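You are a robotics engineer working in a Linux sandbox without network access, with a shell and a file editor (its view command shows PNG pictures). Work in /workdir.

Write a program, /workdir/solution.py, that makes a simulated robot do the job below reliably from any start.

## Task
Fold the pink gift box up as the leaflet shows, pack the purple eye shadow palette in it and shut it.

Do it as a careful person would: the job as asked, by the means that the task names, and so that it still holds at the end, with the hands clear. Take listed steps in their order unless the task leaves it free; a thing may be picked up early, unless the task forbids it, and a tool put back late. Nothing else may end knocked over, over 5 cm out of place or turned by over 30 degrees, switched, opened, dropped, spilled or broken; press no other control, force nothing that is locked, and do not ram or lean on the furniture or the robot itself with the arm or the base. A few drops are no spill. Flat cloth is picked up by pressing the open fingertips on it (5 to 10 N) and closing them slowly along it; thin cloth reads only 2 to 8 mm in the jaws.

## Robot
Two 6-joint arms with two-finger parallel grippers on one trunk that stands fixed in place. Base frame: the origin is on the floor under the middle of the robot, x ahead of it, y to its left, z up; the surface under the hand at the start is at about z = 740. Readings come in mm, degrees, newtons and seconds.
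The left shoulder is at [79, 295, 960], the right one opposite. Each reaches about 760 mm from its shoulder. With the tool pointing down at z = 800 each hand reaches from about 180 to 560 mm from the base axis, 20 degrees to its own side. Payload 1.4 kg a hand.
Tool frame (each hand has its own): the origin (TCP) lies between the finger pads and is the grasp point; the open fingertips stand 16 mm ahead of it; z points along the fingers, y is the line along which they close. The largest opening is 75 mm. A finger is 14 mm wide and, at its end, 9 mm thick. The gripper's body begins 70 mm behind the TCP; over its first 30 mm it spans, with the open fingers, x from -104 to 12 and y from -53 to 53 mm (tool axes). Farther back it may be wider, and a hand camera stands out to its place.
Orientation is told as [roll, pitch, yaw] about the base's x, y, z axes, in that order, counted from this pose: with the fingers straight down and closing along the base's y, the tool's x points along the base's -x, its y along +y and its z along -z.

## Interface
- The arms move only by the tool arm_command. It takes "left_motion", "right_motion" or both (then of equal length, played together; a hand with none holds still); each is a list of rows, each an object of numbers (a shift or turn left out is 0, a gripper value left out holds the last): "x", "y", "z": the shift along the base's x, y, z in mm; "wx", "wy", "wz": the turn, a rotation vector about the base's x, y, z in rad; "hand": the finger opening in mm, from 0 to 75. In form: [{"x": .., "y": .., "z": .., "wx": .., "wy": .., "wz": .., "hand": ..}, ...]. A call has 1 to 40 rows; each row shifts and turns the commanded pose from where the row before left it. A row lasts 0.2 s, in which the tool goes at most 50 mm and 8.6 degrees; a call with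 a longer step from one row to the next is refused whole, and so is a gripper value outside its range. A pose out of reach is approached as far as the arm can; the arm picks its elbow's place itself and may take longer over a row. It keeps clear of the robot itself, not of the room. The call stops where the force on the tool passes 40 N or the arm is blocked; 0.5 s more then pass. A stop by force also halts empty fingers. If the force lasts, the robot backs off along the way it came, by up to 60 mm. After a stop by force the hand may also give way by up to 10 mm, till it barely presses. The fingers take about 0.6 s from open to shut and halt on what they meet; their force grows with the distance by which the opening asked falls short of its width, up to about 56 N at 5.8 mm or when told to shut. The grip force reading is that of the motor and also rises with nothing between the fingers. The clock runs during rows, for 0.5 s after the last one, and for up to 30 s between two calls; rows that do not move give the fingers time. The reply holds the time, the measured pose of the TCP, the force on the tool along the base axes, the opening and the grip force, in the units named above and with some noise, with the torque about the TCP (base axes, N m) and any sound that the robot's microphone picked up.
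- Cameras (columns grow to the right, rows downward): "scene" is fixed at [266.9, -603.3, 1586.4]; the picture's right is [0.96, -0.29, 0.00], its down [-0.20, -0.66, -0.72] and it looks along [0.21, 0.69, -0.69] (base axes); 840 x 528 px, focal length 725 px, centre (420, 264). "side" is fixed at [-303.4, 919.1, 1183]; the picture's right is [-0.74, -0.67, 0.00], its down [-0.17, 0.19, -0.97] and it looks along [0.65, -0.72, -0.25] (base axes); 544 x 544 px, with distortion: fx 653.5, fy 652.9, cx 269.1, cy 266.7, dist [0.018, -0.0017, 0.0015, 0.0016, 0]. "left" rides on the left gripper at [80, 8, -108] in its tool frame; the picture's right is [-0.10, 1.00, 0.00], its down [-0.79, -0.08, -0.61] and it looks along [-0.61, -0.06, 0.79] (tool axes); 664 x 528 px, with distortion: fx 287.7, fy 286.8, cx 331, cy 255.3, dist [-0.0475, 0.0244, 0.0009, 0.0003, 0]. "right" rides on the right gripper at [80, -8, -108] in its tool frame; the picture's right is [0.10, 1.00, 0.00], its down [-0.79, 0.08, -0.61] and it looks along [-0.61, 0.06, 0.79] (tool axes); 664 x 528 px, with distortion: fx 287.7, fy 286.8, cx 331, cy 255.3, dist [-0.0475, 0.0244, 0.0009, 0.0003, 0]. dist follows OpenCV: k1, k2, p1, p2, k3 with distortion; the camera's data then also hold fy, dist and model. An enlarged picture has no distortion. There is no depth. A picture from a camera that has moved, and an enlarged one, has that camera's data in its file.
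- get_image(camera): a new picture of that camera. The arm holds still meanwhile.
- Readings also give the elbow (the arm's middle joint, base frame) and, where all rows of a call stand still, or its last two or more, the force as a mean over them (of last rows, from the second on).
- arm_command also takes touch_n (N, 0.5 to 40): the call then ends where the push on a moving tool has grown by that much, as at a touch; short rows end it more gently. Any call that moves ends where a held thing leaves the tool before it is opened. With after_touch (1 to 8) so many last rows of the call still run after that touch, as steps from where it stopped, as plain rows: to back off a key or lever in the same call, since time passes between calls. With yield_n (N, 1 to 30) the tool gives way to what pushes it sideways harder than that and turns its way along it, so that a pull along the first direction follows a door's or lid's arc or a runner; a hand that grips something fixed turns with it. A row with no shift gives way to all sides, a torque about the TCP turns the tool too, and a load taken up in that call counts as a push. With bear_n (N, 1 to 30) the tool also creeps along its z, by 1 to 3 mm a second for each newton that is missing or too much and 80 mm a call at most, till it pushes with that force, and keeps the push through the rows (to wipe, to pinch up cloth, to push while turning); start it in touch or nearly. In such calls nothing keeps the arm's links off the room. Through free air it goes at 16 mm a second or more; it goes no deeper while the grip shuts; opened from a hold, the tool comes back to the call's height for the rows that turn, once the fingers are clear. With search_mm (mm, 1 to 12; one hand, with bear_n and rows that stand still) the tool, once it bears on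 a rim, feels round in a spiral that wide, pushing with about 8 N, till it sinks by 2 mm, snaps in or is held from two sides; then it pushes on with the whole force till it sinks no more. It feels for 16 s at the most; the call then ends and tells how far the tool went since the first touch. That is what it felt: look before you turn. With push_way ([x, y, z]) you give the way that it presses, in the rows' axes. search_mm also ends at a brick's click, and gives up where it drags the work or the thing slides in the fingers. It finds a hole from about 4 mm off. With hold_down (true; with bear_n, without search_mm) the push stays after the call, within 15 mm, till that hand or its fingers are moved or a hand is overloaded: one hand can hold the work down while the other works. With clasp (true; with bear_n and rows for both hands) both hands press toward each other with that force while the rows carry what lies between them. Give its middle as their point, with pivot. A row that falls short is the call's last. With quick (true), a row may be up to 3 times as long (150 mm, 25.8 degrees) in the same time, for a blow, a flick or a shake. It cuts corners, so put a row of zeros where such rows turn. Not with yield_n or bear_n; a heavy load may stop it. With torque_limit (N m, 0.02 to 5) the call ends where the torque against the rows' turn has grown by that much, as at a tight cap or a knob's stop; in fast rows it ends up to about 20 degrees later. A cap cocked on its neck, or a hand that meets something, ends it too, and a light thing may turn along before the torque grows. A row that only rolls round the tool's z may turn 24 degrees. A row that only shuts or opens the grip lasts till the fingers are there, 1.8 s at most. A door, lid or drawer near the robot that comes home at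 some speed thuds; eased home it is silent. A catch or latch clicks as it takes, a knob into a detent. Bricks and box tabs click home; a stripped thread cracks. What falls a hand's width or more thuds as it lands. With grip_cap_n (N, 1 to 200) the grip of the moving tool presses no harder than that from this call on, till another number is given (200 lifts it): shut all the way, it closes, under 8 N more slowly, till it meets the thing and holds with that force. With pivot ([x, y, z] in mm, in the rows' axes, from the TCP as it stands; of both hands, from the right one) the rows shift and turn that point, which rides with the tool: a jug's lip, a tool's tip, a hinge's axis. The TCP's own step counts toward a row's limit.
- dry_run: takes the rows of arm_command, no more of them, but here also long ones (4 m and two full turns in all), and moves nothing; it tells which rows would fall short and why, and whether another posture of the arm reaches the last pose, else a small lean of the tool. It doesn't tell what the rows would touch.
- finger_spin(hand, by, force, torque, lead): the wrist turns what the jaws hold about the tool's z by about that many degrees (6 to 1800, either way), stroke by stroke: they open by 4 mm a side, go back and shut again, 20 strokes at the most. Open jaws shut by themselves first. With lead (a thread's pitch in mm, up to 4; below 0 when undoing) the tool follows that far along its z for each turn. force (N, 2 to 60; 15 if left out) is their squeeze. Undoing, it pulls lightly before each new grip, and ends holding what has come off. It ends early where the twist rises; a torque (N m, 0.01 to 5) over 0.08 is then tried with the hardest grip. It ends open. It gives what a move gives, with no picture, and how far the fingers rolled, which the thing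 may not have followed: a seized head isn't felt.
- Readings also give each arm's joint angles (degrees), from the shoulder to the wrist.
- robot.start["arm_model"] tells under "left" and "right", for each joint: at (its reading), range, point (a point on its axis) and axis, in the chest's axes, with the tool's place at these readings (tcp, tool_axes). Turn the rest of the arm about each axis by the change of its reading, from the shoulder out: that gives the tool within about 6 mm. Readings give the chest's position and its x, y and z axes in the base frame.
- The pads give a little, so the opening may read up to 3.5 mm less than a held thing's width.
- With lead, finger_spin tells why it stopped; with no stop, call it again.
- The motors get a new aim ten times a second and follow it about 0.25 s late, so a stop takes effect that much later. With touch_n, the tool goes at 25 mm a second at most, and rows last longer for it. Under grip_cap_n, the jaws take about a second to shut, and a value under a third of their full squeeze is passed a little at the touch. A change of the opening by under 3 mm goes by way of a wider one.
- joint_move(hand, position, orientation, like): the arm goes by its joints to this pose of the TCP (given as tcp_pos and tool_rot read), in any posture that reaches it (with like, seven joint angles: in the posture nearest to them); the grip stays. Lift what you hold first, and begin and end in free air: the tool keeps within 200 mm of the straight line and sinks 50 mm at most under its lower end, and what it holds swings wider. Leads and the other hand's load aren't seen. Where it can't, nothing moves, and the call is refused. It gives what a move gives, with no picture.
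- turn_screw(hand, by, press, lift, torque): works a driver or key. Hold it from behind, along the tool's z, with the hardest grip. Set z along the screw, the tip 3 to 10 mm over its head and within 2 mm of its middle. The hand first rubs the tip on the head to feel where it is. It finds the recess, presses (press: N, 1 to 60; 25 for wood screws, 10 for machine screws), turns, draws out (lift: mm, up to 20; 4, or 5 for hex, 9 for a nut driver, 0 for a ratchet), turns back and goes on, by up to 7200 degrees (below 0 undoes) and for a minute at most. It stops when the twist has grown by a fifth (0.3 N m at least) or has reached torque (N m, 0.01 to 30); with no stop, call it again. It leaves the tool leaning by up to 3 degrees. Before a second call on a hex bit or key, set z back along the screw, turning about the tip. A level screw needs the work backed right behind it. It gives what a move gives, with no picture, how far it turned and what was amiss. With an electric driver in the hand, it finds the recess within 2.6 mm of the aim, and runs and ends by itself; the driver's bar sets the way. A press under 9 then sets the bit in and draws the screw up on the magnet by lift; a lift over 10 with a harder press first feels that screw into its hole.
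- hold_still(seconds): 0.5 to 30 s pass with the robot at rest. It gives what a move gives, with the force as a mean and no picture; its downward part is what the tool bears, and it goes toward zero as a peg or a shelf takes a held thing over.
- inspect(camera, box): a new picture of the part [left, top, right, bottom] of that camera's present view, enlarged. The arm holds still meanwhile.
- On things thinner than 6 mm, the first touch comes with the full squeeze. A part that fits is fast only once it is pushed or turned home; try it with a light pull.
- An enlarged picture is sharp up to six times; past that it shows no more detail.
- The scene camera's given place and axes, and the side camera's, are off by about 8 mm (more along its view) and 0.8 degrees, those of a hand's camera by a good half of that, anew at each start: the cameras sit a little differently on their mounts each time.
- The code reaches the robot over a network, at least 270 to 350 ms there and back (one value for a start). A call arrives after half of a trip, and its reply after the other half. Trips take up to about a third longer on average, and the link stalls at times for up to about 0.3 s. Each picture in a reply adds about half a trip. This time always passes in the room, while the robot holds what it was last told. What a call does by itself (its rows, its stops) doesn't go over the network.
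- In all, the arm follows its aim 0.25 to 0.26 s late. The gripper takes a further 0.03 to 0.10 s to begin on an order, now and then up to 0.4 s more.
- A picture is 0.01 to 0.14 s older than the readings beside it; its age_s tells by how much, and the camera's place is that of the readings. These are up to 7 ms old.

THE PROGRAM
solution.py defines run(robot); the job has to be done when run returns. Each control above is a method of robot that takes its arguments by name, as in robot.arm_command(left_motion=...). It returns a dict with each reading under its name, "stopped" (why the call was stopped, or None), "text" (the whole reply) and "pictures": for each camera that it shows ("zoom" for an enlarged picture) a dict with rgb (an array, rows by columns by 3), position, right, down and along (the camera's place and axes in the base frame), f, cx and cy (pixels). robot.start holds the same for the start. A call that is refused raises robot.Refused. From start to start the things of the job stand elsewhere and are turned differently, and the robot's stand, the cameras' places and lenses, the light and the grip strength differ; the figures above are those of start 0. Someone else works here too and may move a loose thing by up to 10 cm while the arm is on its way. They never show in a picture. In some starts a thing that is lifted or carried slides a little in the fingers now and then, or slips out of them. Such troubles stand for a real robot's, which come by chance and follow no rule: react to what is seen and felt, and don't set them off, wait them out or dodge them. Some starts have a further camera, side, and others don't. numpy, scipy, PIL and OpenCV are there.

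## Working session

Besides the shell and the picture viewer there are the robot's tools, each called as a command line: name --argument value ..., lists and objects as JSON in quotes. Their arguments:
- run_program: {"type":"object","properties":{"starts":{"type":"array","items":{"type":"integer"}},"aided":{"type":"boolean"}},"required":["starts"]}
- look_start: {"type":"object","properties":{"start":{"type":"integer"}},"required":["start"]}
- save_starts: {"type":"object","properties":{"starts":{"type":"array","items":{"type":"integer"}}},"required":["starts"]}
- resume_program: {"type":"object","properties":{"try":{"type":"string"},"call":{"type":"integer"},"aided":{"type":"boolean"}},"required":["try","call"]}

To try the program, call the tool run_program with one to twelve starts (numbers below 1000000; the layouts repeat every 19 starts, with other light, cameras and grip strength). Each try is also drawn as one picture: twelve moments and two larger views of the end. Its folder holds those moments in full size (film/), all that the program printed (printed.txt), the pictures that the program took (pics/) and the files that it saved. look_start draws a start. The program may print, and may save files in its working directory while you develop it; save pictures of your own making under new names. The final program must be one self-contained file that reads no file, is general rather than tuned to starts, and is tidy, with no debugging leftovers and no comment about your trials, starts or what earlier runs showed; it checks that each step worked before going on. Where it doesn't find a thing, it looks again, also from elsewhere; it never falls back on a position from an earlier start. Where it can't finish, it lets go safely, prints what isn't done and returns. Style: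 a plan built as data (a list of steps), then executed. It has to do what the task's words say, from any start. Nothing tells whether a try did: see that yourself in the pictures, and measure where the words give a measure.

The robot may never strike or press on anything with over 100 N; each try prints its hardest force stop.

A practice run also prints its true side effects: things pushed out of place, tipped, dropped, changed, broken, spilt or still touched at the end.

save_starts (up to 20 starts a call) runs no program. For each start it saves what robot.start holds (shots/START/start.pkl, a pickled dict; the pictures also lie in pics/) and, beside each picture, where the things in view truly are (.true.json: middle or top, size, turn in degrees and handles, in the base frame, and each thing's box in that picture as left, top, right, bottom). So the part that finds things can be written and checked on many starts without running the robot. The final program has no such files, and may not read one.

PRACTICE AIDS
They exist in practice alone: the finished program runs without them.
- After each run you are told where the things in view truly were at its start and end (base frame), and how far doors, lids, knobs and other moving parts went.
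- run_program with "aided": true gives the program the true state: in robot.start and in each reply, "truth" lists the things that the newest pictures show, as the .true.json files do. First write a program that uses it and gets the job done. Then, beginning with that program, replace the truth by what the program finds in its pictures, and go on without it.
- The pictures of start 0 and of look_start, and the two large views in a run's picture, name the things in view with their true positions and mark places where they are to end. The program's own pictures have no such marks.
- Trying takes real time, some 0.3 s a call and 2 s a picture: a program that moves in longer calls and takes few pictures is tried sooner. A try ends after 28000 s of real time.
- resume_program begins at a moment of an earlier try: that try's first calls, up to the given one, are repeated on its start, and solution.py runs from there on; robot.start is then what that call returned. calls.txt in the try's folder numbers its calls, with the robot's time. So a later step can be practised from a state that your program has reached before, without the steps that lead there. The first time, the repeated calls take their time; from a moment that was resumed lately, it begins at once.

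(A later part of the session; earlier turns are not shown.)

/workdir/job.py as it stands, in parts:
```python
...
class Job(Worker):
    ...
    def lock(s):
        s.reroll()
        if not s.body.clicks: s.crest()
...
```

run_program --starts '[19,22,24,25,26,27,34,20]' --aided true

```text
start 19: the program ran to its end; ended at 1469 s after 538 calls; force stops 2, the hardest at 40 N; side effects: none; picture: runs/046_start19/film.png
truly, at the start (base frame, mm): pink gift box middle [512.0, 181.0, 741.0], turned 116.0 degrees; purple eye shadow palette middle [484.0, -55.0, 749.0], turned 96.0 degrees; pink gift box inside top [511.0, 180.0, 743.0], turned 116.0 degrees; pink gift box right lid wing middle [336.0, 191.0, 741.0], turned to 0.0 degrees (shut 90.0, open 0.0); pink gift box right back ear middle [399.0, 234.0, 741.0], turned to 0.0 degrees (shut 90.0, open 0.0); pink gift box lid middle [377.0, 114.0, 741.0], turned to -0.0 degrees (shut 90.0, open 0.0); pink gift box back wall middle [442.0, 146.0, 741.0], turned to -0.0 degrees (shut 90.0, open 0.0); pink gift box lid flap middle [315.0, 84.0, 741.0], turned to 0.0 degrees (shut 90.0, open 0.0); pink gift box right side middle [469.0, 269.0, 741.0], turned to -0.0 degrees (shut 90.0, open 0.0); folded lilac t-shirt middle [469.0, -334.0, 769.0], turned -89.0 degrees; pink gift box left lid wing middle [413.0, 34.0, 741.0], turned to 0.0 degrees (shut 90.0, open 0.0); folded lilac t-shirt middle [486.0, -329.0, 749.0], turned -91.0 degrees; pink gift box left back ear middle [486.0, 59.0, 741.0], turned to 0.0 degrees (shut 90.0, open 0.0); pink gift box right front ear middle [541.0, 304.0, 741.0], turned to -0.0 degrees (shut 90.0, open 0.0); pink gift box front wall middle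 [582.0, 216.0, 741.0], turned to -0.0 degrees (shut 90.0, open 0.0); pink gift box left side middle [556.0, 93.0, 741.0], turned to -0.0 degrees (shut 90.0, open 0.0)
truly, at the end (base frame, mm): pink gift box middle [384.0, 32.0, 741.0], turned 0.0 degrees; purple eye shadow palette middle [382.0, 33.0, 752.0], turned -1.0 degrees; pink gift box inside top [384.0, 34.0, 743.0], turned 0.0 degrees; folded lilac t-shirt middle [469.0, -334.0, 769.0], turned -89.0 degrees; folded lilac t-shirt middle [486.0, -329.0, 749.0], turned -91.0 degrees; pink gift box back wall middle [384.0, 90.0, 763.0], turned to 87.3 degrees (shut 90.0, open 0.0); pink gift box left back ear middle [332.0, 86.0, 763.0], turned to 89.3 degrees (shut 90.0, open 0.0); pink gift box wall top middle [383.0, -21.0, 785.0], turned to 87.4 degrees (shut 90.0, open 0.0); pink gift box right back ear middle [436.0, 85.0, 763.0], turned to 89.3 degrees (shut 90.0, open 0.0); pink gift box left front ear middle [334.0, -21.0, 763.0], turned to 89.5 degrees (shut 90.0, open 0.0); pink gift box front wall middle [383.0, -25.0, 763.0], turned to 89.3 degrees (shut 90.0, open 0.0); pink gift box inner wall middle [383.0, -17.0, 764.0], turned to 91.7 degrees (shut 90.0, open 0.0); pink gift box lid middle [384.0, 39.0, 782.0], turned to 95.7 degrees (shut 90.0, open 0.0); pink gift box lid flap middle [383.0, -13.0, 762.0], turned to 83.8 degrees (shut 90.0, open 0.0); pink gift box right front ear middle [433.0, -22.0, 763.0], turned to 89.5 degrees (shut 90.0, open 0.0); pink gift box left lid wing middle [313.0, 38.0, 766.0], turned to 94.6 degrees (shut 90.0, open 0.0)
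truly, parts that move: pink gift box right lid wing turns from 90 (shut) to 0 (open) degrees: 0 at the start, 0 to 156.5 on the way, 93 at the end; pink gift box right back ear turns from 90 (shut) to 0 (open) degrees: 0 at the start, -1.3 to 152.3 on the way, 89.3 at the end; pink gift box lid turns from 90 (shut) to 0 (open) degrees: -0 at the start, -0.3 to 95.7 on the way, 95.7 at the end; pink gift box back wall turns from 90 (shut) to 0 (open) degrees: -0 at the start, -1 to 90.6 on the way, 87.3 at the end; pink gift box lid flap turns from 90 (shut) to 0 (open) degrees: 0 at the start, 0 to 137 on the way, 83.8 at the end; pink gift box right side turns from 90 (shut) to 0 (open) degrees: -0 at the start, -0 to 134.5 on the way, 89.7 at the end; pink gift box left lid wing turns from 90 (shut) to 0 (open) degrees: 0 at the start, 0 to 159.4 on the way, 94.6 at the end; pink gift box left back ear turns from 90 (shut) to 0 (open) degrees: 0 at the start, -6.7 to 155.4 on the way, 89.3 at the end
RESULT None

start 22: the program ran to its end; ended at 1347 s after 479 calls; force stops 1, the hardest at 40 N; side effects: none; picture: runs/046_start22/film.png
truly, at the start (base frame, mm): pink gift box middle [273.0, 123.0, 741.0], turned -31.0 degrees; purple eye shadow palette middle [321.0, -181.0, 749.0], turned 144.0 degrees; pink gift box inside top [273.0, 125.0, 743.0], turned -31.0 degrees; pink gift box back wall middle [313.0, 190.0, 741.0], turned to -0.0 degrees (shut 90.0, open 0.0); pink gift box lid middle [351.0, 253.0, 741.0], turned to -0.0 degrees (shut 90.0, open 0.0); pink gift box right back ear middle [396.0, 139.0, 741.0], turned to 0.0 degrees (shut 90.0, open 0.0); pink gift box right lid wing middle [427.0, 210.0, 741.0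], turned to 0.0 degrees (shut 90.0, open 0.0); pink gift box right side middle [357.0, 72.0, 741.0], turned to -0.0 degrees (shut 90.0, open 0.0); pink gift box left back ear middle [229.0, 240.0, 741.0], turned to 0.0 degrees (shut 90.0, open 0.0); pink gift box lid flap middle [386.0, 311.0, 741.0], turned to 0.0 degrees (shut 90.0, open 0.0); pink gift box left lid wing middle [277.0, 300.0, 741.0], turned to 0.0 degrees (shut 90.0, open 0.0); pink gift box right front ear middle [315.0, 4.0, 741.0], turned to -0.0 degrees (shut 90.0, open 0.0); pink gift box inner wall middle [207.0, 14.0, 741.0], turned to 0.0 degrees (shut 90.0, open 0.0); pink gift box wall top middle [219.0, 35.0, 741.0], turned to -0.0 degrees (shut 90.0, open 0.0); pink gift box left side middle [189.0, 174.0, 741.0], turned to -0.0 degrees (shut 90.0, open 0.0); pink gift box front wall middle [232.0, 56.0, 741.0], turned to -0.0 degrees (shut 90.0, open 0.0)
truly, at the end (base frame, mm): pink gift box middle [360.0, 29.0, 741.0], turned 0.0 degrees; purple eye shadow palette middle [358.0, 27.0, 752.0], turned 0.0 degrees; pink gift box inside top [360.0, 30.0, 743.0], turned 0.0 degrees; folded lilac t-shirt middle [369.0, -434.0, 769.0], turned -89.0 degrees; lilac t-shirt middle [447.0, 548.0, 788.0]; folded lilac t-shirt middle [386.0, -429.0, 749.0], turned -91.0 degrees; white washing basket middle [425.0, 540.0, 785.0], turned -180.0 degrees; pink gift box wall top middle [360.0, -25.0, 785.0], turned to 89.1 degrees (shut 90.0, open 0.0); pink gift box back wall middle [360.0, 86.0, 763.0], turned to 87.2 degrees (shut 90.0, open 0.0); pink gift box left back ear middle [308.0, 82.0, 763.0], turned to 89.3 degrees (shut 90.0, open 0.0); pink gift box front wall middle [360.0, -28.0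, 763.0], turned to 89.3 degrees (shut 90.0, open 0.0); pink gift box left front ear middle [310.0, -24.0, 763.0], turned to 89.5 degrees (shut 90.0, open 0.0); pink gift box right back ear middle [413.0, 82.0, 763.0], turned to 89.3 degrees (shut 90.0, open 0.0); pink gift box inner wall middle [360.0, -21.0, 763.0], turned to 90.0 degrees (shut 90.0, open 0.0); pink gift box lid flap middle [360.0, -17.0, 764.0], turned to 84.9 degrees (shut 90.0, open 0.0); pink gift box right front ear middle [409.0, -25.0, 763.0], turned to 89.5 degrees (shut 90.0, open 0.0)
truly, parts that move: pink gift box back wall turns from 90 (shut) to 0 (open) degrees: -0 at the start, -1.1 to 90.6 on the way, 87.2 at the end; pink gift box lid turns from 90 (shut) to 0 (open) degrees: -0 at the start, -0.2 to 94.8 on the way, 94.6 at the end; pink gift box right back ear turns from 90 (shut) to 0 (open) degrees: 0 at the start, -2.7 to 153.8 on the way, 89.3 at the end; pink gift box right lid wing turns from 90 (shut) to 0 (open) degrees: 0 at the start, 0 to 154 on the way, 90.6 at the end; pink gift box right side turns from 90 (shut) to 0 (open) degrees: -0 at the start, -0 to 135.3 on the way, 89.5 at the end; pink gift box left back ear turns from 90 (shut) to 0 (open) degrees: 0 at the start, -4.8 to 154.1 on the way, 89.3 at the end; pink gift box lid flap turns from 90 (shut) to 0 (open) degrees: 0 at the start, 0 to 139.1 on the way, 84.9 at the end; pink gift box left lid wing turns from 90 (shut) to 0 (open) degrees: 0 at the start, 0 to 159.8 on the way, 92.7 at the end
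RESULT None

start 24: the program ran to its end; ended at 1474 s after 533 calls; force stops 2, the hardest at 40 N; side effects: none; picture: runs/046_start24/film.png
truly, at the start (base frame, mm): pink gift box middle [384.0, 36.0, 741.0], turned 40.0 degrees; purple eye shadow palette middle [224.0, -192.0, 749.0], turned 172.0 degrees; pink gift box inside top [383.0, 37.0, 743.0], turned 40.0 degrees; pink gift box back wall middle [334.0, 96.0, 741.0], turned to -0.0 degrees (shut 90.0, open 0.0); pink gift box lid middle [288.0, 152.0, 741.0], turned to -0.0 degrees (shut 90.0, open 0.0); pink gift box left back ear middle [259.0, 33.0, 741.0], turned to 0.0 degrees (shut 90.0, open 0.0); pink gift box left lid wing middle [219.0, 98.0, 741.0], turned to 0.0 degrees (shut 90.0, open 0.0); pink gift box right back ear middle [410.0, 158.0, 741.0], turned to 0.0 degrees (shut 90.0, open 0.0); pink gift box left side middle [309.0, -27.0, 741.0], turned to -0.0 degrees (shut 90.0, open 0.0); pink gift box right lid wing middle [353.0, 210.0, 741.0], turned to 0.0 degrees (shut 90.0, open 0.0); pink gift box left front ear middle [360.0, -89.0, 741.0], turned to -0.0 degrees (shut 90.0, open 0.0); pink gift box right side middle [460.0, 99.0, 741.0], turned to -0.0 degrees (shut 90.0, open 0.0); pink gift box lid flap middle [244.0, 205.0, 741.0], turned to 0.0 degrees (shut 90.0, open 0.0); pink gift box front wall middle [434.0, -24.0, 741.0], turned to -0.0 degrees (shut 90.0, open 0.0); pink gift box wall top middle [450.0, -44.0, 741.0], turned to -0.0 degrees (shut 90.0, open 0.0); pink gift box right front ear middle [511.0, 37.0, 741.0], turned to -0.0 degrees (shut 90.0, open 0.0)
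truly, at the end (base frame, mm): pink gift box middle [377.0, 27.0, 741.0], turned -5.0 degrees; purple eye shadow palette middle [378.0, 22.0, 752.0], turned -5.0 degrees; pink gift box inside top [377.0, 28.0, 743.0], turned -5.0 degrees; folded lilac t-shirt middle [369.0, -434.0, 769.0], turned -89.0 degrees; lilac t-shirt middle [448.0, 548.0, 788.0]; white washing basket middle [425.0, 540.0, 785.0], turned 180.0 degrees; folded lilac t-shirt middle [386.0, -429.0, 749.0], turned -91.0 degrees; pink gift box wall top middle [372.0, -27.0, 785.0], turned to 88.3 degrees (shut 90.0, open 0.0); pink gift box left back ear middle [330.0, 85.0, 763.0], turned to 89.3 degrees (shut 90.0, open 0.0); pink gift box back wall middle [383.0, 84.0, 763.0], turned to 87.2 degrees (shut 90.0, open 0.0); pink gift box front wall middle [372.0, -30.0, 763.0], turned to 89.3 degrees (shut 90.0, open 0.0); pink gift box left front ear middle [323.0, -22.0, 763.0], turned to 89.5 degrees (shut 90.0, open 0.0); pink gift box inner wall middle [372.0, -23.0, 763.0], turned to 90.8 degrees (shut 90.0, open 0.0); pink gift box lid flap middle [373.0, -18.0, 764.0], turned to 85.0 degrees (shut 90.0, open 0.0); pink gift box right front ear middle [421.0, -31.0, 763.0], turned to 89.5 degrees (shut 90.0, open 0.0); pink gift box right back ear middle [434.0, 75.0, 763.0], turned to 89.3 degrees (shut 90.0, open 0.0)
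truly, parts that move: pink gift box back wall turns from 90 (shut) to 0 (open) degrees: -0 at the start, -1 to 90.6 on the way, 87.2 at the end; pink gift box lid turns from 90 (shut) to 0 (open) degrees: -0 at the start, -0.2 to 94.5 on the way, 94.5 at the end; pink gift box left back ear turns from 90 (shut) to 0 (open) degrees: 0 at the start, -6.4 to 154.5 on the way, 89.3 at the end; pink gift box left lid wing turns from 90 (shut) to 0 (open) degrees: 0 at the start, 0 to 155.1 on the way, 90.6 at the end; pink gift box right back ear turns from 90 (shut) to 0 (open) degrees: 0 at the start, -3.6 to 152 on the way, 89.3 at the end; pink gift box left side turns from 90 (shut) to 0 (open) degrees: -0 at the start, -0 to 137.5 on the way, 89.5 at the end; pink gift box right lid wing turns from 90 (shut) to 0 (open) degrees: 0 at the start, 0 to 162 on the way, 94.9 at the end; pink gift box left front ear turns from 90 (shut) to 0 (open) degrees: -0 at the start, -6.4 to 133.6 on the way, 89.5 at the end
RESULT None

start 25: the program ran to its end; ended at 1169 s after 475 calls; force stops 1, the hardest at 40 N; side effects: none; picture: runs/046_start25/film.png
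truly, at the start (base frame, mm): pink gift box middle [334.0, 159.0, 741.0], turned -1.0 degrees; purple eye shadow palette middle [238.0, -63.0, 749.0], turned -179.0 degrees; pink gift box inside top [334.0, 161.0, 743.0], turned -1.0 degrees; pink gift box back wall middle [335.0, 237.0, 741.0], turned to -0.0 degrees (shut 90.0, open 0.0); pink gift box lid middle [335.0, 310.0, 741.0], turned to -0.0 degrees (shut 90.0, open 0.0); pink gift box left back ear middle [237.0, 238.0, 741.0], turned to 0.0 degrees (shut 90.0, open 0.0); pink gift box inner wall middle [332.0, 32.0, 741.0], turned to 0.0 degrees (shut 90.0, open 0.0); pink gift box left lid wing middle [248.0, 314.0, 741.0], turned to 0.0 degrees (shut 90.0, open 0.0); pink gift box wall top middle [332.0, 56.0, 741.0], turned to -0.0 degrees (shut 90.0, open 0.0); pink gift box left front ear middle [235.0, 80.0, 741.0], turned to -0.0 degrees (shut 90.0, open 0.0); pink gift box front wall middle [333.0, 81.0, 741.0], turned to -0.0 degrees (shut 90.0, open 0.0); pink gift box left side middle [235.0, 160.0, 741.0], turned to -0.0 degrees (shut 90.0, open 0.0); pink gift box lid flap middle [336.0, 379.0, 741.0], turned to 0.0 degrees (shut 90.0, open 0.0); pink gift box right lid wing middle [423.0, 312.0, 741.0], turned to 0.0 degrees (shut 90.0, open 0.0); pink gift box right back ear middle [432.0, 236.0, 741.0], turned to 0.0 degrees (shut 90.0, open 0.0); pink gift box right side middle [432.0, 158.0, 741.0], turned to -0.0 degrees (shut 90.0, open 0.0)
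truly, at the end (base frame, mm): pink gift box middle [396.0, 47.0, 742.0], turned -5.0 degrees; purple eye shadow palette middle [414.0, -173.0, 749.0], turned 179.0 degrees; pink gift box inside top [396.0, 49.0, 743.0], turned -5.0 degrees; pink gift box lid flap middle [415.0, 266.0, 742.0], turned to 0.4 degrees (shut 90.0, open 0.0); folded lilac t-shirt middle [369.0, -384.0, 769.0], turned -89.0 degrees; pink gift box left lid wing middle [322.0, 208.0, 742.0], turned to 0.2 degrees (shut 90.0, open 0.0); pink gift box lid middle [409.0, 198.0, 742.0], turned to -0.0 degrees (shut 90.0, open 0.0); folded lilac t-shirt middle [386.0, -379.0, 749.0], turned -91.0 degrees; pink gift box left back ear middle [340.0, 105.0, 770.0], turned to 90.5 degrees (shut 90.0, open 0.0); pink gift box right lid wing middle [497.0, 192.0, 742.0], turned to 0.2 degrees (shut 90.0, open 0.0); pink gift box back wall middle [403.0, 125.0, 742.0], turned to -0.0 degrees (shut 90.0, open 0.0); pink gift box right back ear middle [455.0, 96.0, 766.0], turned to 87.3 degrees (shut 90.0, open 0.0); pink gift box wall top middle [387.0, -49.0, 758.0], turned to 101.0 degrees (shut 90.0, open 0.0); lilac t-shirt middle [448.0, 598.0, 788.0]; pink gift box left front ear middle [332.0, -6.0, 771.0], turned to 79.2 degrees (shut 90.0, open 0.0); white washing basket middle [425.0, 590.0, 785.0], turned 180.0 degrees
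truly, parts that move: pink gift box back wall turns from 90 (shut) to 0 (open) degrees: -0 at the start, -2 to 1.1 on the way, -0 at the end; pink gift box lid turns from 90 (shut) to 0 (open) degrees: -0 at the start, -1.2 to 1.5 on the way, -0 at the end; pink gift box left back ear turns from 90 (shut) to 0 (open) degrees: 0 at the start, -5 to 154.9 on the way, 90.5 at the end; pink gift box inner wall turns from 90 (shut) to 0 (open) degrees: 0 at the start, 0 to 109.5 on the way, 82.3 at the end; pink gift box left lid wing turns from 90 (shut) to 0 (open) degrees: 0 at the start, 0 to 0.2 on the way, 0.2 at the end; pink gift box wall top turns from 90 (shut) to 0 (open) degrees: -0 at the start, -0.3 to 103.5 on the way, 101 at the end; pink gift box left front ear turns from 90 (shut) to 0 (open) degrees: -0 at the start, -5 to 134.2 on the way, 79.2 at the end; pink gift box front wall turns from 90 (shut) to 0 (open) degrees: -0 at the start, -0.2 to 92.7 on the way, 17.9 at the end
RESULT click the tabs into their slots

start 26: the program ran to its end; ended at 1450 s after 531 calls; force stops 2, the hardest at 40 N; side effects: none; picture: runs/046_start26/film.png
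truly, at the start (base frame, mm): pink gift box middle [373.0, 186.0, 741.0], turned -96.0 degrees; purple eye shadow palette middle [352.0, -36.0, 749.0], turned 166.0 degrees; pink gift box inside top [374.0, 186.0, 743.0], turned -96.0 degrees; folded lilac t-shirt middle [369.0, -284.0, 769.0], turned -89.0 degrees; folded lilac t-shirt middle [386.0, -279.0, 749.0], turned -91.0 degrees; pink gift box left front ear middle [303.0, 292.0, 741.0], turned to -0.0 degrees (shut 90.0, open 0.0); pink gift box front wall middle [295.0, 194.0, 741.0], turned to -0.0 degrees (shut 90.0, open 0.0); pink gift box wall top middle [270.0, 197.0, 741.0], turned to -0.0 degrees (shut 90.0, open 0.0); pink gift box inner wall middle [246.0, 199.0, 741.0], turned to 0.0 degrees (shut 90.0, open 0.0); pink gift box left side middle [383.0, 284.0, 741.0], turned to -0.0 degrees (shut 90.0, open 0.0); pink gift box left back ear middle [460.0, 276.0, 741.0], turned to 0.0 degrees (shut 90.0, open 0.0); pink gift box right front ear middle [283.0, 97.0, 741.0], turned to -0.0 degrees (shut 90.0, open 0.0); pink gift box back wall middle [450.0, 178.0, 741.0], turned to -0.0 degrees (shut 90.0, open 0.0); pink gift box right side middle [362.0, 88.0, 741.0], turned to -0.0 degrees (shut 90.0, open 0.0); pink gift box right back ear middle [440.0, 81.0, 741.0], turned to 0.0 degrees (shut 90.0, open 0.0); pink gift box left lid wing middle [535.0, 257.0, 741.0], turned to 0.0 degrees (shut 90.0, open 0.0)
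truly, at the end (base frame, mm): pink gift box middle [376.0, 20.0, 741.0], turned -5.0 degrees; purple eye shadow palette middle [372.0, 19.0, 752.0], turned 175.0 degrees; pink gift box inside top [376.0, 22.0, 743.0], turned -5.0 degrees; folded lilac t-shirt middle [369.0, -284.0, 769.0], turned -89.0 degrees; folded lilac t-shirt middle [386.0, -279.0, 749.0], turned -91.0 degrees; pink gift box wall top middle [371.0, -34.0, 785.0], turned to 87.6 degrees (shut 90.0, open 0.0); pink gift box left back ear middle [328.0, 78.0, 763.0], turned to 89.3 degrees (shut 90.0, open 0.0); pink gift box back wall middle [381.0, 77.0, 763.0], turned to 87.1 degrees (shut 90.0, open 0.0); pink gift box front wall middle [371.0, -37.0, 763.0], turned to 89.3 degrees (shut 90.0, open 0.0); pink gift box left front ear middle [322.0, -29.0, 763.0], turned to 89.5 degrees (shut 90.0, open 0.0); pink gift box inner wall middle [371.0, -30.0, 764.0], turned to 91.5 degrees (shut 90.0, open 0.0); pink gift box lid flap middle [372.0, -25.0, 766.0], turned to 85.9 degrees (shut 90.0, open 0.0); pink gift box right back ear middle [433.0, 69.0, 763.0], turned to 89.3 degrees (shut 90.0, open 0.0); pink gift box right front ear middle [420.0, -38.0, 763.0], turned to 89.5 degrees (shut 90.0, open 0.0); pink gift box lid middle [376.0, 27.0, 784.0], turned to 93.6 degrees (shut 90.0, open 0.0); pink gift box left lid wing middle [304.0, 31.0, 768.0], turned to 87.7 degrees (shut 90.0, open 0.0)
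truly, parts that move: pink gift box left front ear turns from 90 (shut) to 0 (open) degrees: -0 at the start, -6 to 133.9 on the way, 89.5 at the end; pink gift box front wall turns from 90 (shut) to 0 (open) degrees: -0 at the start, -0.5 to 91.1 on the way, 89.3 at the end; pink gift box wall top turns from 90 (shut) to 0 (open) degrees: -0 at the start, -0.3 to 97.2 on the way, 87.6 at the end; pink gift box inner wall turns from 90 (shut) to 0 (open) degrees: 0 at the start, -0.3 to 110.4 on the way, 91.5 at the end; pink gift box left side turns from 90 (shut) to 0 (open) degrees: -0 at the start, -0 to 137.3 on the way, 89.4 at the end; pink gift box left back ear turns from 90 (shut) to 0 (open) degrees: 0 at the start, -5.9 to 153.8 on the way, 89.3 at the end; pink gift box right front ear turns from 90 (shut) to 0 (open) degrees: -0 at the start, -4.1 to 132.1 on the way, 89.5 at the end; pink gift box back wall turns from 90 (shut) to 0 (open) degrees: -0 at the start, -1.5 to 90.6 on the way, 87.1 at the end
RESULT None

start 27: the program ran to its end; ended at 1475 s after 540 calls; force stops 0; side effects: none; picture: runs/046_start27/film.png
truly, at the start (base frame, mm): pink gift box middle [503.0, 232.0, 741.0], turned -117.0 degrees; purple eye shadow palette middle [589.0, -35.0, 749.0], turned 179.0 degrees; pink gift box inside top [505.0, 231.0, 743.0], turned -117.0 degrees; pink gift box inner wall middle [389.0, 289.0, 741.0], turned to 0.0 degrees (shut 90.0, open 0.0); pink gift box wall top middle [411.0, 278.0, 741.0], turned to -0.0 degrees (shut 90.0, open 0.0); pink gift box front wall middle [433.0, 267.0, 741.0], turned to -0.0 degrees (shut 90.0, open 0.0); pink gift box left front ear middle [475.0, 355.0, 741.0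], turned to -0.0 degrees (shut 90.0, open 0.0); pink gift box right front ear middle [387.0, 180.0, 741.0], turned to -0.0 degrees (shut 90.0, open 0.0); pink gift box left side middle [547.0, 319.0, 741.0], turned to -0.0 degrees (shut 90.0, open 0.0); pink gift box right side middle [459.0, 144.0, 741.0], turned to -0.0 degrees (shut 90.0, open 0.0); folded lilac t-shirt middle [519.0, -334.0, 769.0], turned -89.0 degrees; folded lilac t-shirt middle [536.0, -329.0, 749.0], turned -91.0 degrees; pink gift box back wall middle [573.0, 197.0, 741.0], turned to -0.0 degrees (shut 90.0, open 0.0); pink gift box left back ear middle [616.0, 284.0, 741.0], turned to 0.0 degrees (shut 90.0, open 0.0); pink gift box right back ear middle [528.0, 109.0, 741.0], turned to 0.0 degrees (shut 90.0, open 0.0); pink gift box lid middle [638.0, 164.0, 741.0], turned to -0.0 degrees (shut 90.0, open 0.0)
truly, at the end (base frame, mm): pink gift box middle [380.0, 27.0, 741.0], turned -5.0 degrees; purple eye shadow palette middle [381.0, 27.0, 752.0], turned 176.0 degrees; pink gift box inside top [381.0, 29.0, 743.0], turned -5.0 degrees; folded lilac t-shirt middle [519.0, -334.0, 769.0], turned -89.0 degrees; pink gift box left back ear middle [333.0, 85.0, 763.0], turned to 89.4 degrees (shut 90.0, open 0.0); pink gift box back wall middle [385.0, 85.0, 763.0], turned to 87.2 degrees (shut 90.0, open 0.0); folded lilac t-shirt middle [536.0, -329.0, 749.0], turned -91.0 degrees; pink gift box wall top middle [376.0, -26.0, 784.0], turned to 90.9 degrees (shut 90.0, open 0.0); pink gift box right back ear middle [437.0, 76.0, 763.0], turned to 89.3 degrees (shut 90.0, open 0.0); pink gift box front wall middle [376.0, -30.0, 763.0], turned to 89.3 degrees (shut 90.0, open 0.0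); pink gift box left front ear middle [327.0, -22.0, 763.0], turned to 89.5 degrees (shut 90.0, open 0.0); pink gift box inner wall middle [376.0, -22.0, 763.0], turned to 88.1 degrees (shut 90.0, open 0.0); pink gift box lid flap middle [377.0, -18.0, 764.0], turned to 85.0 degrees (shut 90.0, open 0.0); pink gift box lid middle [381.0, 34.0, 783.0], turned to 94.5 degrees (shut 90.0, open 0.0); pink gift box right front ear middle [425.0, -30.0, 763.0], turned to 89.5 degrees (shut 90.0, open 0.0); pink gift box left lid wing middle [310.0, 38.0, 767.0], turned to 91.4 degrees (shut 90.0, open 0.0)
truly, parts that move: pink gift box inner wall turns from 90 (shut) to 0 (open) degrees: 0 at the start, 0 to 104.4 on the way, 88.1 at the end; pink gift box wall top turns from 90 (shut) to 0 (open) degrees: -0 at the start, -0.3 to 97.9 on the way, 90.9 at the end; pink gift box front wall turns from 90 (shut) to 0 (open) degrees: -0 at the start, -0.2 to 91 on the way, 89.3 at the end; pink gift box left front ear turns from 90 (shut) to 0 (open) degrees: -0 at the start, -6.3 to 134.8 on the way, 89.5 at the end; pink gift box right front ear turns from 90 (shut) to 0 (open) degrees: -0 at the start, -3.8 to 132.9 on the way, 89.5 at the end; pink gift box left side turns from 90 (shut) to 0 (open) degrees: -0 at the start, -0 to 138.3 on the way, 90.2 at the end; pink gift box right side turns from 90 (shut) to 0 (open) degrees: -0 at the start, -0 to 136.2 on the way, 89.5 at the end; pink gift box back wall turns from 90 (shut) to 0 (open) degrees: -0 at the start, -2.5 to 90.6 on the way, 87.2 at the end
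RESULT None

start 34: the program ran to its end; ended at 1375 s after 504 calls; force stops 1, the hardest at 40 N; side effects: none; picture: runs/046_start34/film.png
truly, at the start (base frame, mm): pink gift box middle [429.0, 185.0, 741.0], turned 82.0 degrees; purple eye shadow palette middle [258.0, -57.0, 749.0], turned 150.0 degrees; pink gift box inside top [427.0, 186.0, 743.0], turned 82.0 degrees; folded lilac t-shirt middle [369.0, -334.0, 769.0], turned -89.0 degrees; pink gift box right lid wing middle [289.0, 294.0, 741.0], turned to 0.0 degrees (shut 90.0, open 0.0); pink gift box lid middle [279.0, 207.0, 741.0], turned to -0.0 degrees (shut 90.0, open 0.0); folded lilac t-shirt middle [386.0, -329.0, 749.0], turned -91.0 degrees; pink gift box back wall middle [352.0, 196.0, 741.0], turned to -0.0 degrees (shut 90.0, open 0.0); pink gift box right back ear middle [366.0, 293.0, 741.0], turned to 0.0 degrees (shut 90.0, open 0.0); pink gift box lid flap middle [212.0, 216.0, 741.0], turned to 0.0 degrees (shut 90.0, open 0.0); pink gift box left lid wing middle [265.0, 120.0, 741.0], turned to 0.0 degrees (shut 90.0, open 0.0); pink gift box right side middle [443.0, 283.0, 741.0], turned to -0.0 degrees (shut 90.0, open 0.0); pink gift box left back ear middle [339.0, 99.0, 741.0], turned to 0.0 degrees (shut 90.0, open 0.0); pink gift box left side middle [415.0, 88.0, 741.0], turned to -0.0 degrees (shut 90.0, open 0.0); pink gift box front wall middle [507.0, 174.0, 741.0], turned to -0.0 degrees (shut 90.0, open 0.0); pink gift box right front ear middle [522.0, 271.0, 741.0], turned to -0.0 degrees (shut 90.0, open 0.0)
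truly, at the end (base frame, mm): pink gift box middle [369.0, 43.0, 741.0], turned 1.0 degrees; purple eye shadow palette middle [368.0, 44.0, 752.0], turned 0.0 degrees; pink gift box inside top [369.0, 45.0, 743.0], turned 1.0 degrees; folded lilac t-shirt middle [369.0, -334.0, 769.0], turned -89.0 degrees; folded lilac t-shirt middle [386.0, -329.0, 749.0], turned -91.0 degrees; pink gift box back wall middle [368.0, 101.0, 763.0], turned to 87.1 degrees (shut 90.0, open 0.0); pink gift box left back ear middle [316.0, 96.0, 763.0], turned to 89.3 degrees (shut 90.0, open 0.0); pink gift box right back ear middle [421.0, 97.0, 763.0], turned to 89.3 degrees (shut 90.0, open 0.0); pink gift box wall top middle [370.0, -10.0, 785.0], turned to 90.2 degrees (shut 90.0, open 0.0); pink gift box lid middle [369.0, 50.0, 783.0], turned to 94.2 degrees (shut 90.0, open 0.0); pink gift box front wall middle [370.0, -14.0, 763.0], turned to 89.3 degrees (shut 90.0, open 0.0); pink gift box left front ear middle [320.0, -11.0, 763.0], turned to 89.5 degrees (shut 90.0, open 0.0); pink gift box inner wall middle [370.0, -7.0, 763.0], turned to 88.8 degrees (shut 90.0, open 0.0); pink gift box lid flap middle [370.0, -2.0, 765.0], turned to 85.3 degrees (shut 90.0, open 0.0); pink gift box left lid wing middle [297.0, 47.0, 768.0], turned to 91.4 degrees (shut 90.0, open 0.0); pink gift box right front ear middle [419.0, -10.0, 763.0], turned to 89.5 degrees (shut 90.0, open 0.0)
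truly, parts that move: pink gift box right lid wing turns from 90 (shut) to 0 (open) degrees: 0 at the start, 0 to 152.9 on the way, 90.2 at the end; pink gift box lid turns from 90 (shut) to 0 (open) degrees: -0 at the start, -0.1 to 94.5 on the way, 94.2 at the end; pink gift box back wall turns from 90 (shut) to 0 (open) degrees: -0 at the start, -1.2 to 90.6 on the way, 87.1 at the end; pink gift box right back ear turns from 90 (shut) to 0 (open) degrees: 0 at the start, -5.9 to 152 on the way, 89.3 at the end; pink gift box lid flap turns from 90 (shut) to 0 (open) degrees: 0 at the start, 0 to 136.8 on the way, 85.3 at the end; pink gift box left lid wing turns from 90 (shut) to 0 (open) degrees: 0 at the start, 0 to 155.2 on the way, 91.4 at the end; pink gift box right side turns from 90 (shut) to 0 (open) degrees: -0 at the start, -0 to 137.2 on the way, 89.4 at the end; pink gift box left back ear turns from 90 (shut) to 0 (open) degrees: 0 at the start, -0.8 to 154.1 on the way, 89.3 at the end
RESULT None

start 20: the program ran to its end; ended at 1578 s after 589 calls; force stops 0; side effects: none; picture: runs/046_start20/film.png
truly, at the start (base frame, mm): pink gift box middle [472.0, 84.0, 741.0], turned -2.0 degrees; purple eye shadow palette middle [620.0, -92.0, 749.0], turned -170.0 degrees; pink gift box inside top [472.0, 85.0, 743.0], turned -2.0 degrees; pink gift box left back ear middle [378.0, 165.0, 741.0], turned to 0.0 degrees (shut 90.0, open 0.0); pink gift box left side middle [374.0, 88.0, 741.0], turned to -0.0 degrees (shut 90.0, open 0.0); pink gift box left front ear middle [371.0, 7.0, 741.0], turned to -0.0 degrees (shut 90.0, open 0.0); pink gift box left lid wing middle [391.0, 241.0, 741.0], turned to 0.0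 degrees (shut 90.0, open 0.0); pink gift box back wall middle [475.0, 162.0, 741.0], turned to -0.0 degrees (shut 90.0, open 0.0); pink gift box lid middle [478.0, 235.0, 741.0], turned to -0.0 degrees (shut 90.0, open 0.0); pink gift box front wall middle [469.0, 5.0, 741.0], turned to -0.0 degrees (shut 90.0, open 0.0); pink gift box wall top middle [468.0, -20.0, 741.0], turned to -0.0 degrees (shut 90.0, open 0.0); pink gift box inner wall middle [467.0, -44.0, 741.0], turned to 0.0 degrees (shut 90.0, open 0.0); pink gift box lid flap middle [481.0, 303.0, 741.0], turned to 0.0 degrees (shut 90.0, open 0.0); folded lilac t-shirt middle [519.0, -334.0, 769.0], turned -89.0 degrees; pink gift box right back ear middle [573.0, 157.0, 741.0], turned to 0.0 degrees (shut 90.0, open 0.0); pink gift box right side middle [570.0, 80.0, 741.0], turned to -0.0 degrees (shut 90.0, open 0.0)
truly, at the end (base frame, mm): pink gift box middle [373.0, 33.0, 741.0], turned -1.0 degrees; purple eye shadow palette middle [373.0, 32.0, 752.0], turned -1.0 degrees; pink gift box inside top [373.0, 35.0, 743.0], turned -1.0 degrees; folded lilac t-shirt middle [519.0, -334.0, 769.0], turned -89.0 degrees; pink gift box wall top middle [372.0, -20.0, 785.0], turned to 88.2 degrees (shut 90.0, open 0.0); folded lilac t-shirt middle [536.0, -329.0, 749.0], turned -91.0 degrees; pink gift box back wall middle [374.0, 91.0, 763.0], turned to 87.3 degrees (shut 90.0, open 0.0); pink gift box left back ear middle [322.0, 88.0, 763.0], turned to 89.4 degrees (shut 90.0, open 0.0); pink gift box front wall middle [372.0, -24.0, 763.0], turned to 89.3 degrees (shut 90.0, open 0.0); pink gift box left front ear middle [323.0, -19.0, 763.0], turned to 89.5 degrees (shut 90.0, open 0.0); pink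 gift box right back ear middle [426.0, 86.0, 763.0], turned to 89.4 degrees (shut 90.0, open 0.0); pink gift box inner wall middle [372.0, -16.0, 763.0], turned to 90.8 degrees (shut 90.0, open 0.0); pink gift box lid flap middle [372.0, -12.0, 762.0], turned to 84.1 degrees (shut 90.0, open 0.0); pink gift box right front ear middle [422.0, -21.0, 763.0], turned to 89.5 degrees (shut 90.0, open 0.0); pink gift box lid middle [373.0, 40.0, 782.0], turned to 95.5 degrees (shut 90.0, open 0.0); pink gift box left lid wing middle [303.0, 40.0, 766.0], turned to 95.4 degrees (shut 90.0, open 0.0)
truly, parts that move: pink gift box left back ear turns from 90 (shut) to 0 (open) degrees: 0 at the start, -4.9 to 154.5 on the way, 89.4 at the end; pink gift box left side turns from 90 (shut) to 0 (open) degrees: -0 at the start, -0 to 136.8 on the way, 89.7 at the end; pink gift box left front ear turns from 90 (shut) to 0 (open) degrees: -0 at the start, -4.9 to 133.5 on the way, 89.5 at the end; pink gift box left lid wing turns from 90 (shut) to 0 (open) degrees: 0 at the start, 0 to 161.3 on the way, 95.4 at the end; pink gift box back wall turns from 90 (shut) to 0 (open) degrees: -0 at the start, -2 to 90.6 on the way, 87.3 at the end; pink gift box lid turns from 90 (shut) to 0 (open) degrees: -0 at the start, -0.2 to 95.6 on the way, 95.5 at the end; pink gift box front wall turns from 90 (shut) to 0 (open) degrees: -0 at the start, -1.6 to 92.4 on the way, 89.3 at the end; pink gift box wall top turns from 90 (shut) to 0 (open) degrees: -0 at the start, -0.2 to 101.7 on the way, 88.2 at the end
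RESULT None
```

```bash
cd /workdir
mkdir -p old/v046; cp *.py old/v046/; ls -la runs/046_start19 | head -20; for s in 19 22 24 26 27 34 20; do echo == $s; sed -n '/shut the lid/,$p' runs/046_start$s/say.txt | cut -c1-150; done
```

```text
total 12296
drwxr-xr-x  4 agent agent    4096 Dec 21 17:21 .
drwxr-xr-x 63 agent agent    4096 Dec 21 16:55 ..
-rw-r--r--  1 agent agent   12477 Jan  1  1970 calls.txt
drwxr-xr-x  2 agent agent    4096 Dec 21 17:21 film
-rw-r--r--  1 agent agent 1579655 Jan  1  1970 film.png
-rw-r--r--  1 agent agent  864681 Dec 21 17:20 log.pkl
-rw-r--r--  1 agent agent 9318282 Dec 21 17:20 looks.pkl
drwxr-xr-x  2 agent agent   12288 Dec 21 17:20 pics
-rw-r--r--  1 agent agent      12 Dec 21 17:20 printed.txt
-rw-r--r--  1 agent agent   10465 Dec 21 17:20 say.txt
-rw-r--r--  1 agent agent     147 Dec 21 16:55 solution.py
-rw-r--r--  1 agent agent  759157 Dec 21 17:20 states.pkl
== 19
513 step shut the lid
520 lower e=26.0 [-1.  3.] [-1. -1.] [-2. -9.] [ -0. -14.] 90.6 63.8 62.3
526 tuck e=26.3 [-0.  3.] [-6. -5.] [-7. -7.] [ 7. -2.] 90.6 63.8 137.0
527 sink e=14.9 [-1.  0.] [-3.  2.] [ -7. -11.] [ 7. -1.] 90.5 74.0 128.4
528 in e=8.5 [1. 2.] [ 0. -0.] [-1. -9.] [-0.  0.] 90.6 81.5 96.4
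529 home e=-1.2 [-1.  1.] [ 0. -0.] [  1. -16.] [-0.  0.] 88.3 93.7 86.1
   530 held [-31.  -4.  43.] tilt 2 F [  1.   0. -16.] w 49.6 g 0 back=87.3 lid=95.7 flap=83.8
   532 free [-33.  -1.  87.] tilt 1 F [-0.  0.  2.] w 49.5 g 0 back=87.3 lid=95.7 flap=83.8
   LOOK 538 t=1466 [384.  32.   0.] back=87 lid=96 flap=84
== 22
456 step shut the lid
463 lower e=26.3 [-2.  3.] [-2. -1.] [-3. -9.] [ -1. -15.] 90.6 63.5 61.5
467 tuck e=26.3 [-1.  3.] [-10.  -1.] [-7. -7.] [ 6. -1.] 90.6 63.5 139.1
468 sink e=14.4 [-1. -0.] [-6.  5.] [ -7. -11.] [6. 0.] 90.6 73.9 130.6
469 in e=9.3 [4. 1.] [-0.  2.] [ -1. -10.] [-1.  2.] 87.9 83.2 93.6
470 home e=-0.7 [3. 0.] [-1.  2.] [  1. -17.] [-1.  2.] 87.1 94.2 85.3
   471 held [-34.  -2.  44.] tilt 1 F [  1.   0. -17.] w 50.0 g 0 back=87.2 lid=94.8 flap=84.7
   473 free [-35.  -2.  89.] tilt 0 F [-0. -0. -0.] w 49.9 g 0 back=87.2 lid=94.6 flap=84.9
   LOOK 479 t=1344 [360.  29.   0.] back=87 lid=95 flap=85
== 24
508 step shut the lid
515 lower e=26.5 [-3.  3.] [-1. -0.] [-3. -9.] [  1. -15.] 90.6 63.0 53.3
521 tuck e=28.9 [5. 1.] [-3.  6.] [-7. -7.] [ 8. -1.] 89.2 60.7 128.4
522 sink e=16.3 [ 1. -2.] [-1. 10.] [ -8. -11.] [ 8. -0.] 84.7 75.5 119.3
523 in e=14.6 [ 18. -10.] [ 3. 20.] [  0. -14.] [-2.  6.] 84.8 76.7 120.1
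524 home e=1.5 [10.  2.] [2. 4.] [  2. -15.] [-0.  1.] 87.0 93.7 85.8
   525 held [-41.  -3.  42.] tilt -1 F [  2.  -0. -15.] w 50.1 g 0 back=87.1 lid=94.5 flap=85.0
   527 free [-33.   0.  88.] tilt -0 F [-0.  0.  1.] w 50.4 g 0 back=87.2 lid=94.5 flap=85.0
   LOOK 533 t=1472 [377.  27.  -5.] back=87 lid=94 flap=85
== 26
506 step shut the lid
513 lower e=25.6 [-1.  3.] [-1. -0.] [-2. -7.] [ -1. -14.] 90.6 64.0 62.3
519 tuck e=26.0 [-1.  3.] [-9. -0.] [-6. -5.] [ 5. -0.] 90.5 63.6 138.3
520 sink e=14.6 [-1.  0.] [-5.  5.] [-7. -9.] [5. 2.] 90.6 73.5 130.3
521 in e=10.9 [11. -0.] [-0.  2.] [ -0. -10.] [-2.  4.] 86.0 83.4 91.9
522 home e=0.7 [11.  0.] [-0.  2.] [  2. -16.] [-2.  4.] 87.0 93.0 86.5
   523 held [-43.  -1.  44.] tilt 0 F [  2.  -1. -16.] w 49.6 g 0 back=87.0 lid=93.7 flap=85.8
   525 free [-39.  -2.  90.] tilt 0 F [ 0. -0. -1.] w 50.1 g 0 back=87.1 lid=93.6 flap=85.9
   LOOK 531 t=1448 [376.  20.  -5.] back=87 lid=94 flap=86
== 27
515 step shut the lid
522 lower e=27.0 [-0.  3.] [-2. -1.] [-2. -9.] [  1. -15.] 90.6 62.5 56.0
528 tuck e=27.1 [0. 2.] [-11.  -4.] [-7. -6.] [ 7. -3.] 90.5 62.4 139.7
529 sink e=15.6 [1. 1.] [-7.  5.] [-7. -9.] [ 7. -0.] 90.6 73.4 131.8
530 in e=11.8 [12.  0.] [3. 8.] [ -0. -10.] [-1.  4.] 85.9 82.6 92.0
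531 home e=1.7 [12.  1.] [2. 8.] [  2. -15.] [-1.  4.] 87.0 93.8 85.7
   532 held [-42.   0.  43.] tilt -1 F [  2.  -1. -15.] w 49.6 g 0 back=87.1 lid=94.7 flap=84.8
   534 free [-36.   1.  89.] tilt -0 F [ 0. -0.  0.] w 49.4 g 0 back=87.2 lid=94.5 flap=85.0
   LOOK 540 t=1472 [380.  27.  -5.] back=87 lid=94 flap=85
== 34
478 step shut the lid
485 lower e=26.5 [-1.  3.] [-1.  0.] [ -3. -11.] [  1. -16.] 90.6 63.3 58.1
491 tuck e=26.2 [-1.  3.] [-6. -6.] [-8. -8.] [ 8. -4.] 89.2 65.0 136.8
492 sink e=13.9 [-4.  2.] [-3.  3.] [ -8. -10.] [ 7. -1.] 86.0 80.3 125.4
493 in e=8.8 [-0.  1.] [1. 1.] [ -1. -11.] [-0.  1.] 90.2 81.4 96.2
   NOTE 494 ['left hand out of reach, approached as far as the arm can: row 7 (row 7: the arm would meet the other arm; shor']
494 TROUBLE a move was stopped
   LOOK 504 t=1373 [369.  43.   1.] back=87 lid=94 flap=85
== 20
564 step shut the lid
571 lower e=26.0 [1. 3.] [-1. -0.] [-2. -8.] [  1. -15.] 90.6 63.7 57.3
577 tuck e=26.1 [1. 2.] [-7. -6.] [-7. -6.] [ 8. -3.] 90.2 64.0 137.3
578 sink e=13.7 [-2.  1.] [-5.  2.] [-7. -9.] [7. 0.] 86.6 79.6 125.5
579 in e=7.9 [1. 1.] [-0. -0.] [-1. -9.] [-1.  1.] 87.3 85.1 92.2
580 home e=-1.7 [0. 1.] [-0. -0.] [  1. -17.] [-1.  1.] 87.2 94.9 84.6
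   581 held [-32.  -3.  43.] tilt 2 F [  1.   0. -17.] w 50.1 g 0 back=87.2 lid=95.6 flap=83.9
   583 free [-35.   0.  91.] tilt 1 F [-0. -0. -1.] w 50.1 g 0 back=87.3 lid=95.5 flap=84.1
   LOOK 589 t=1575 [373.  33.  -1.] back=87 lid=96 flap=84
```

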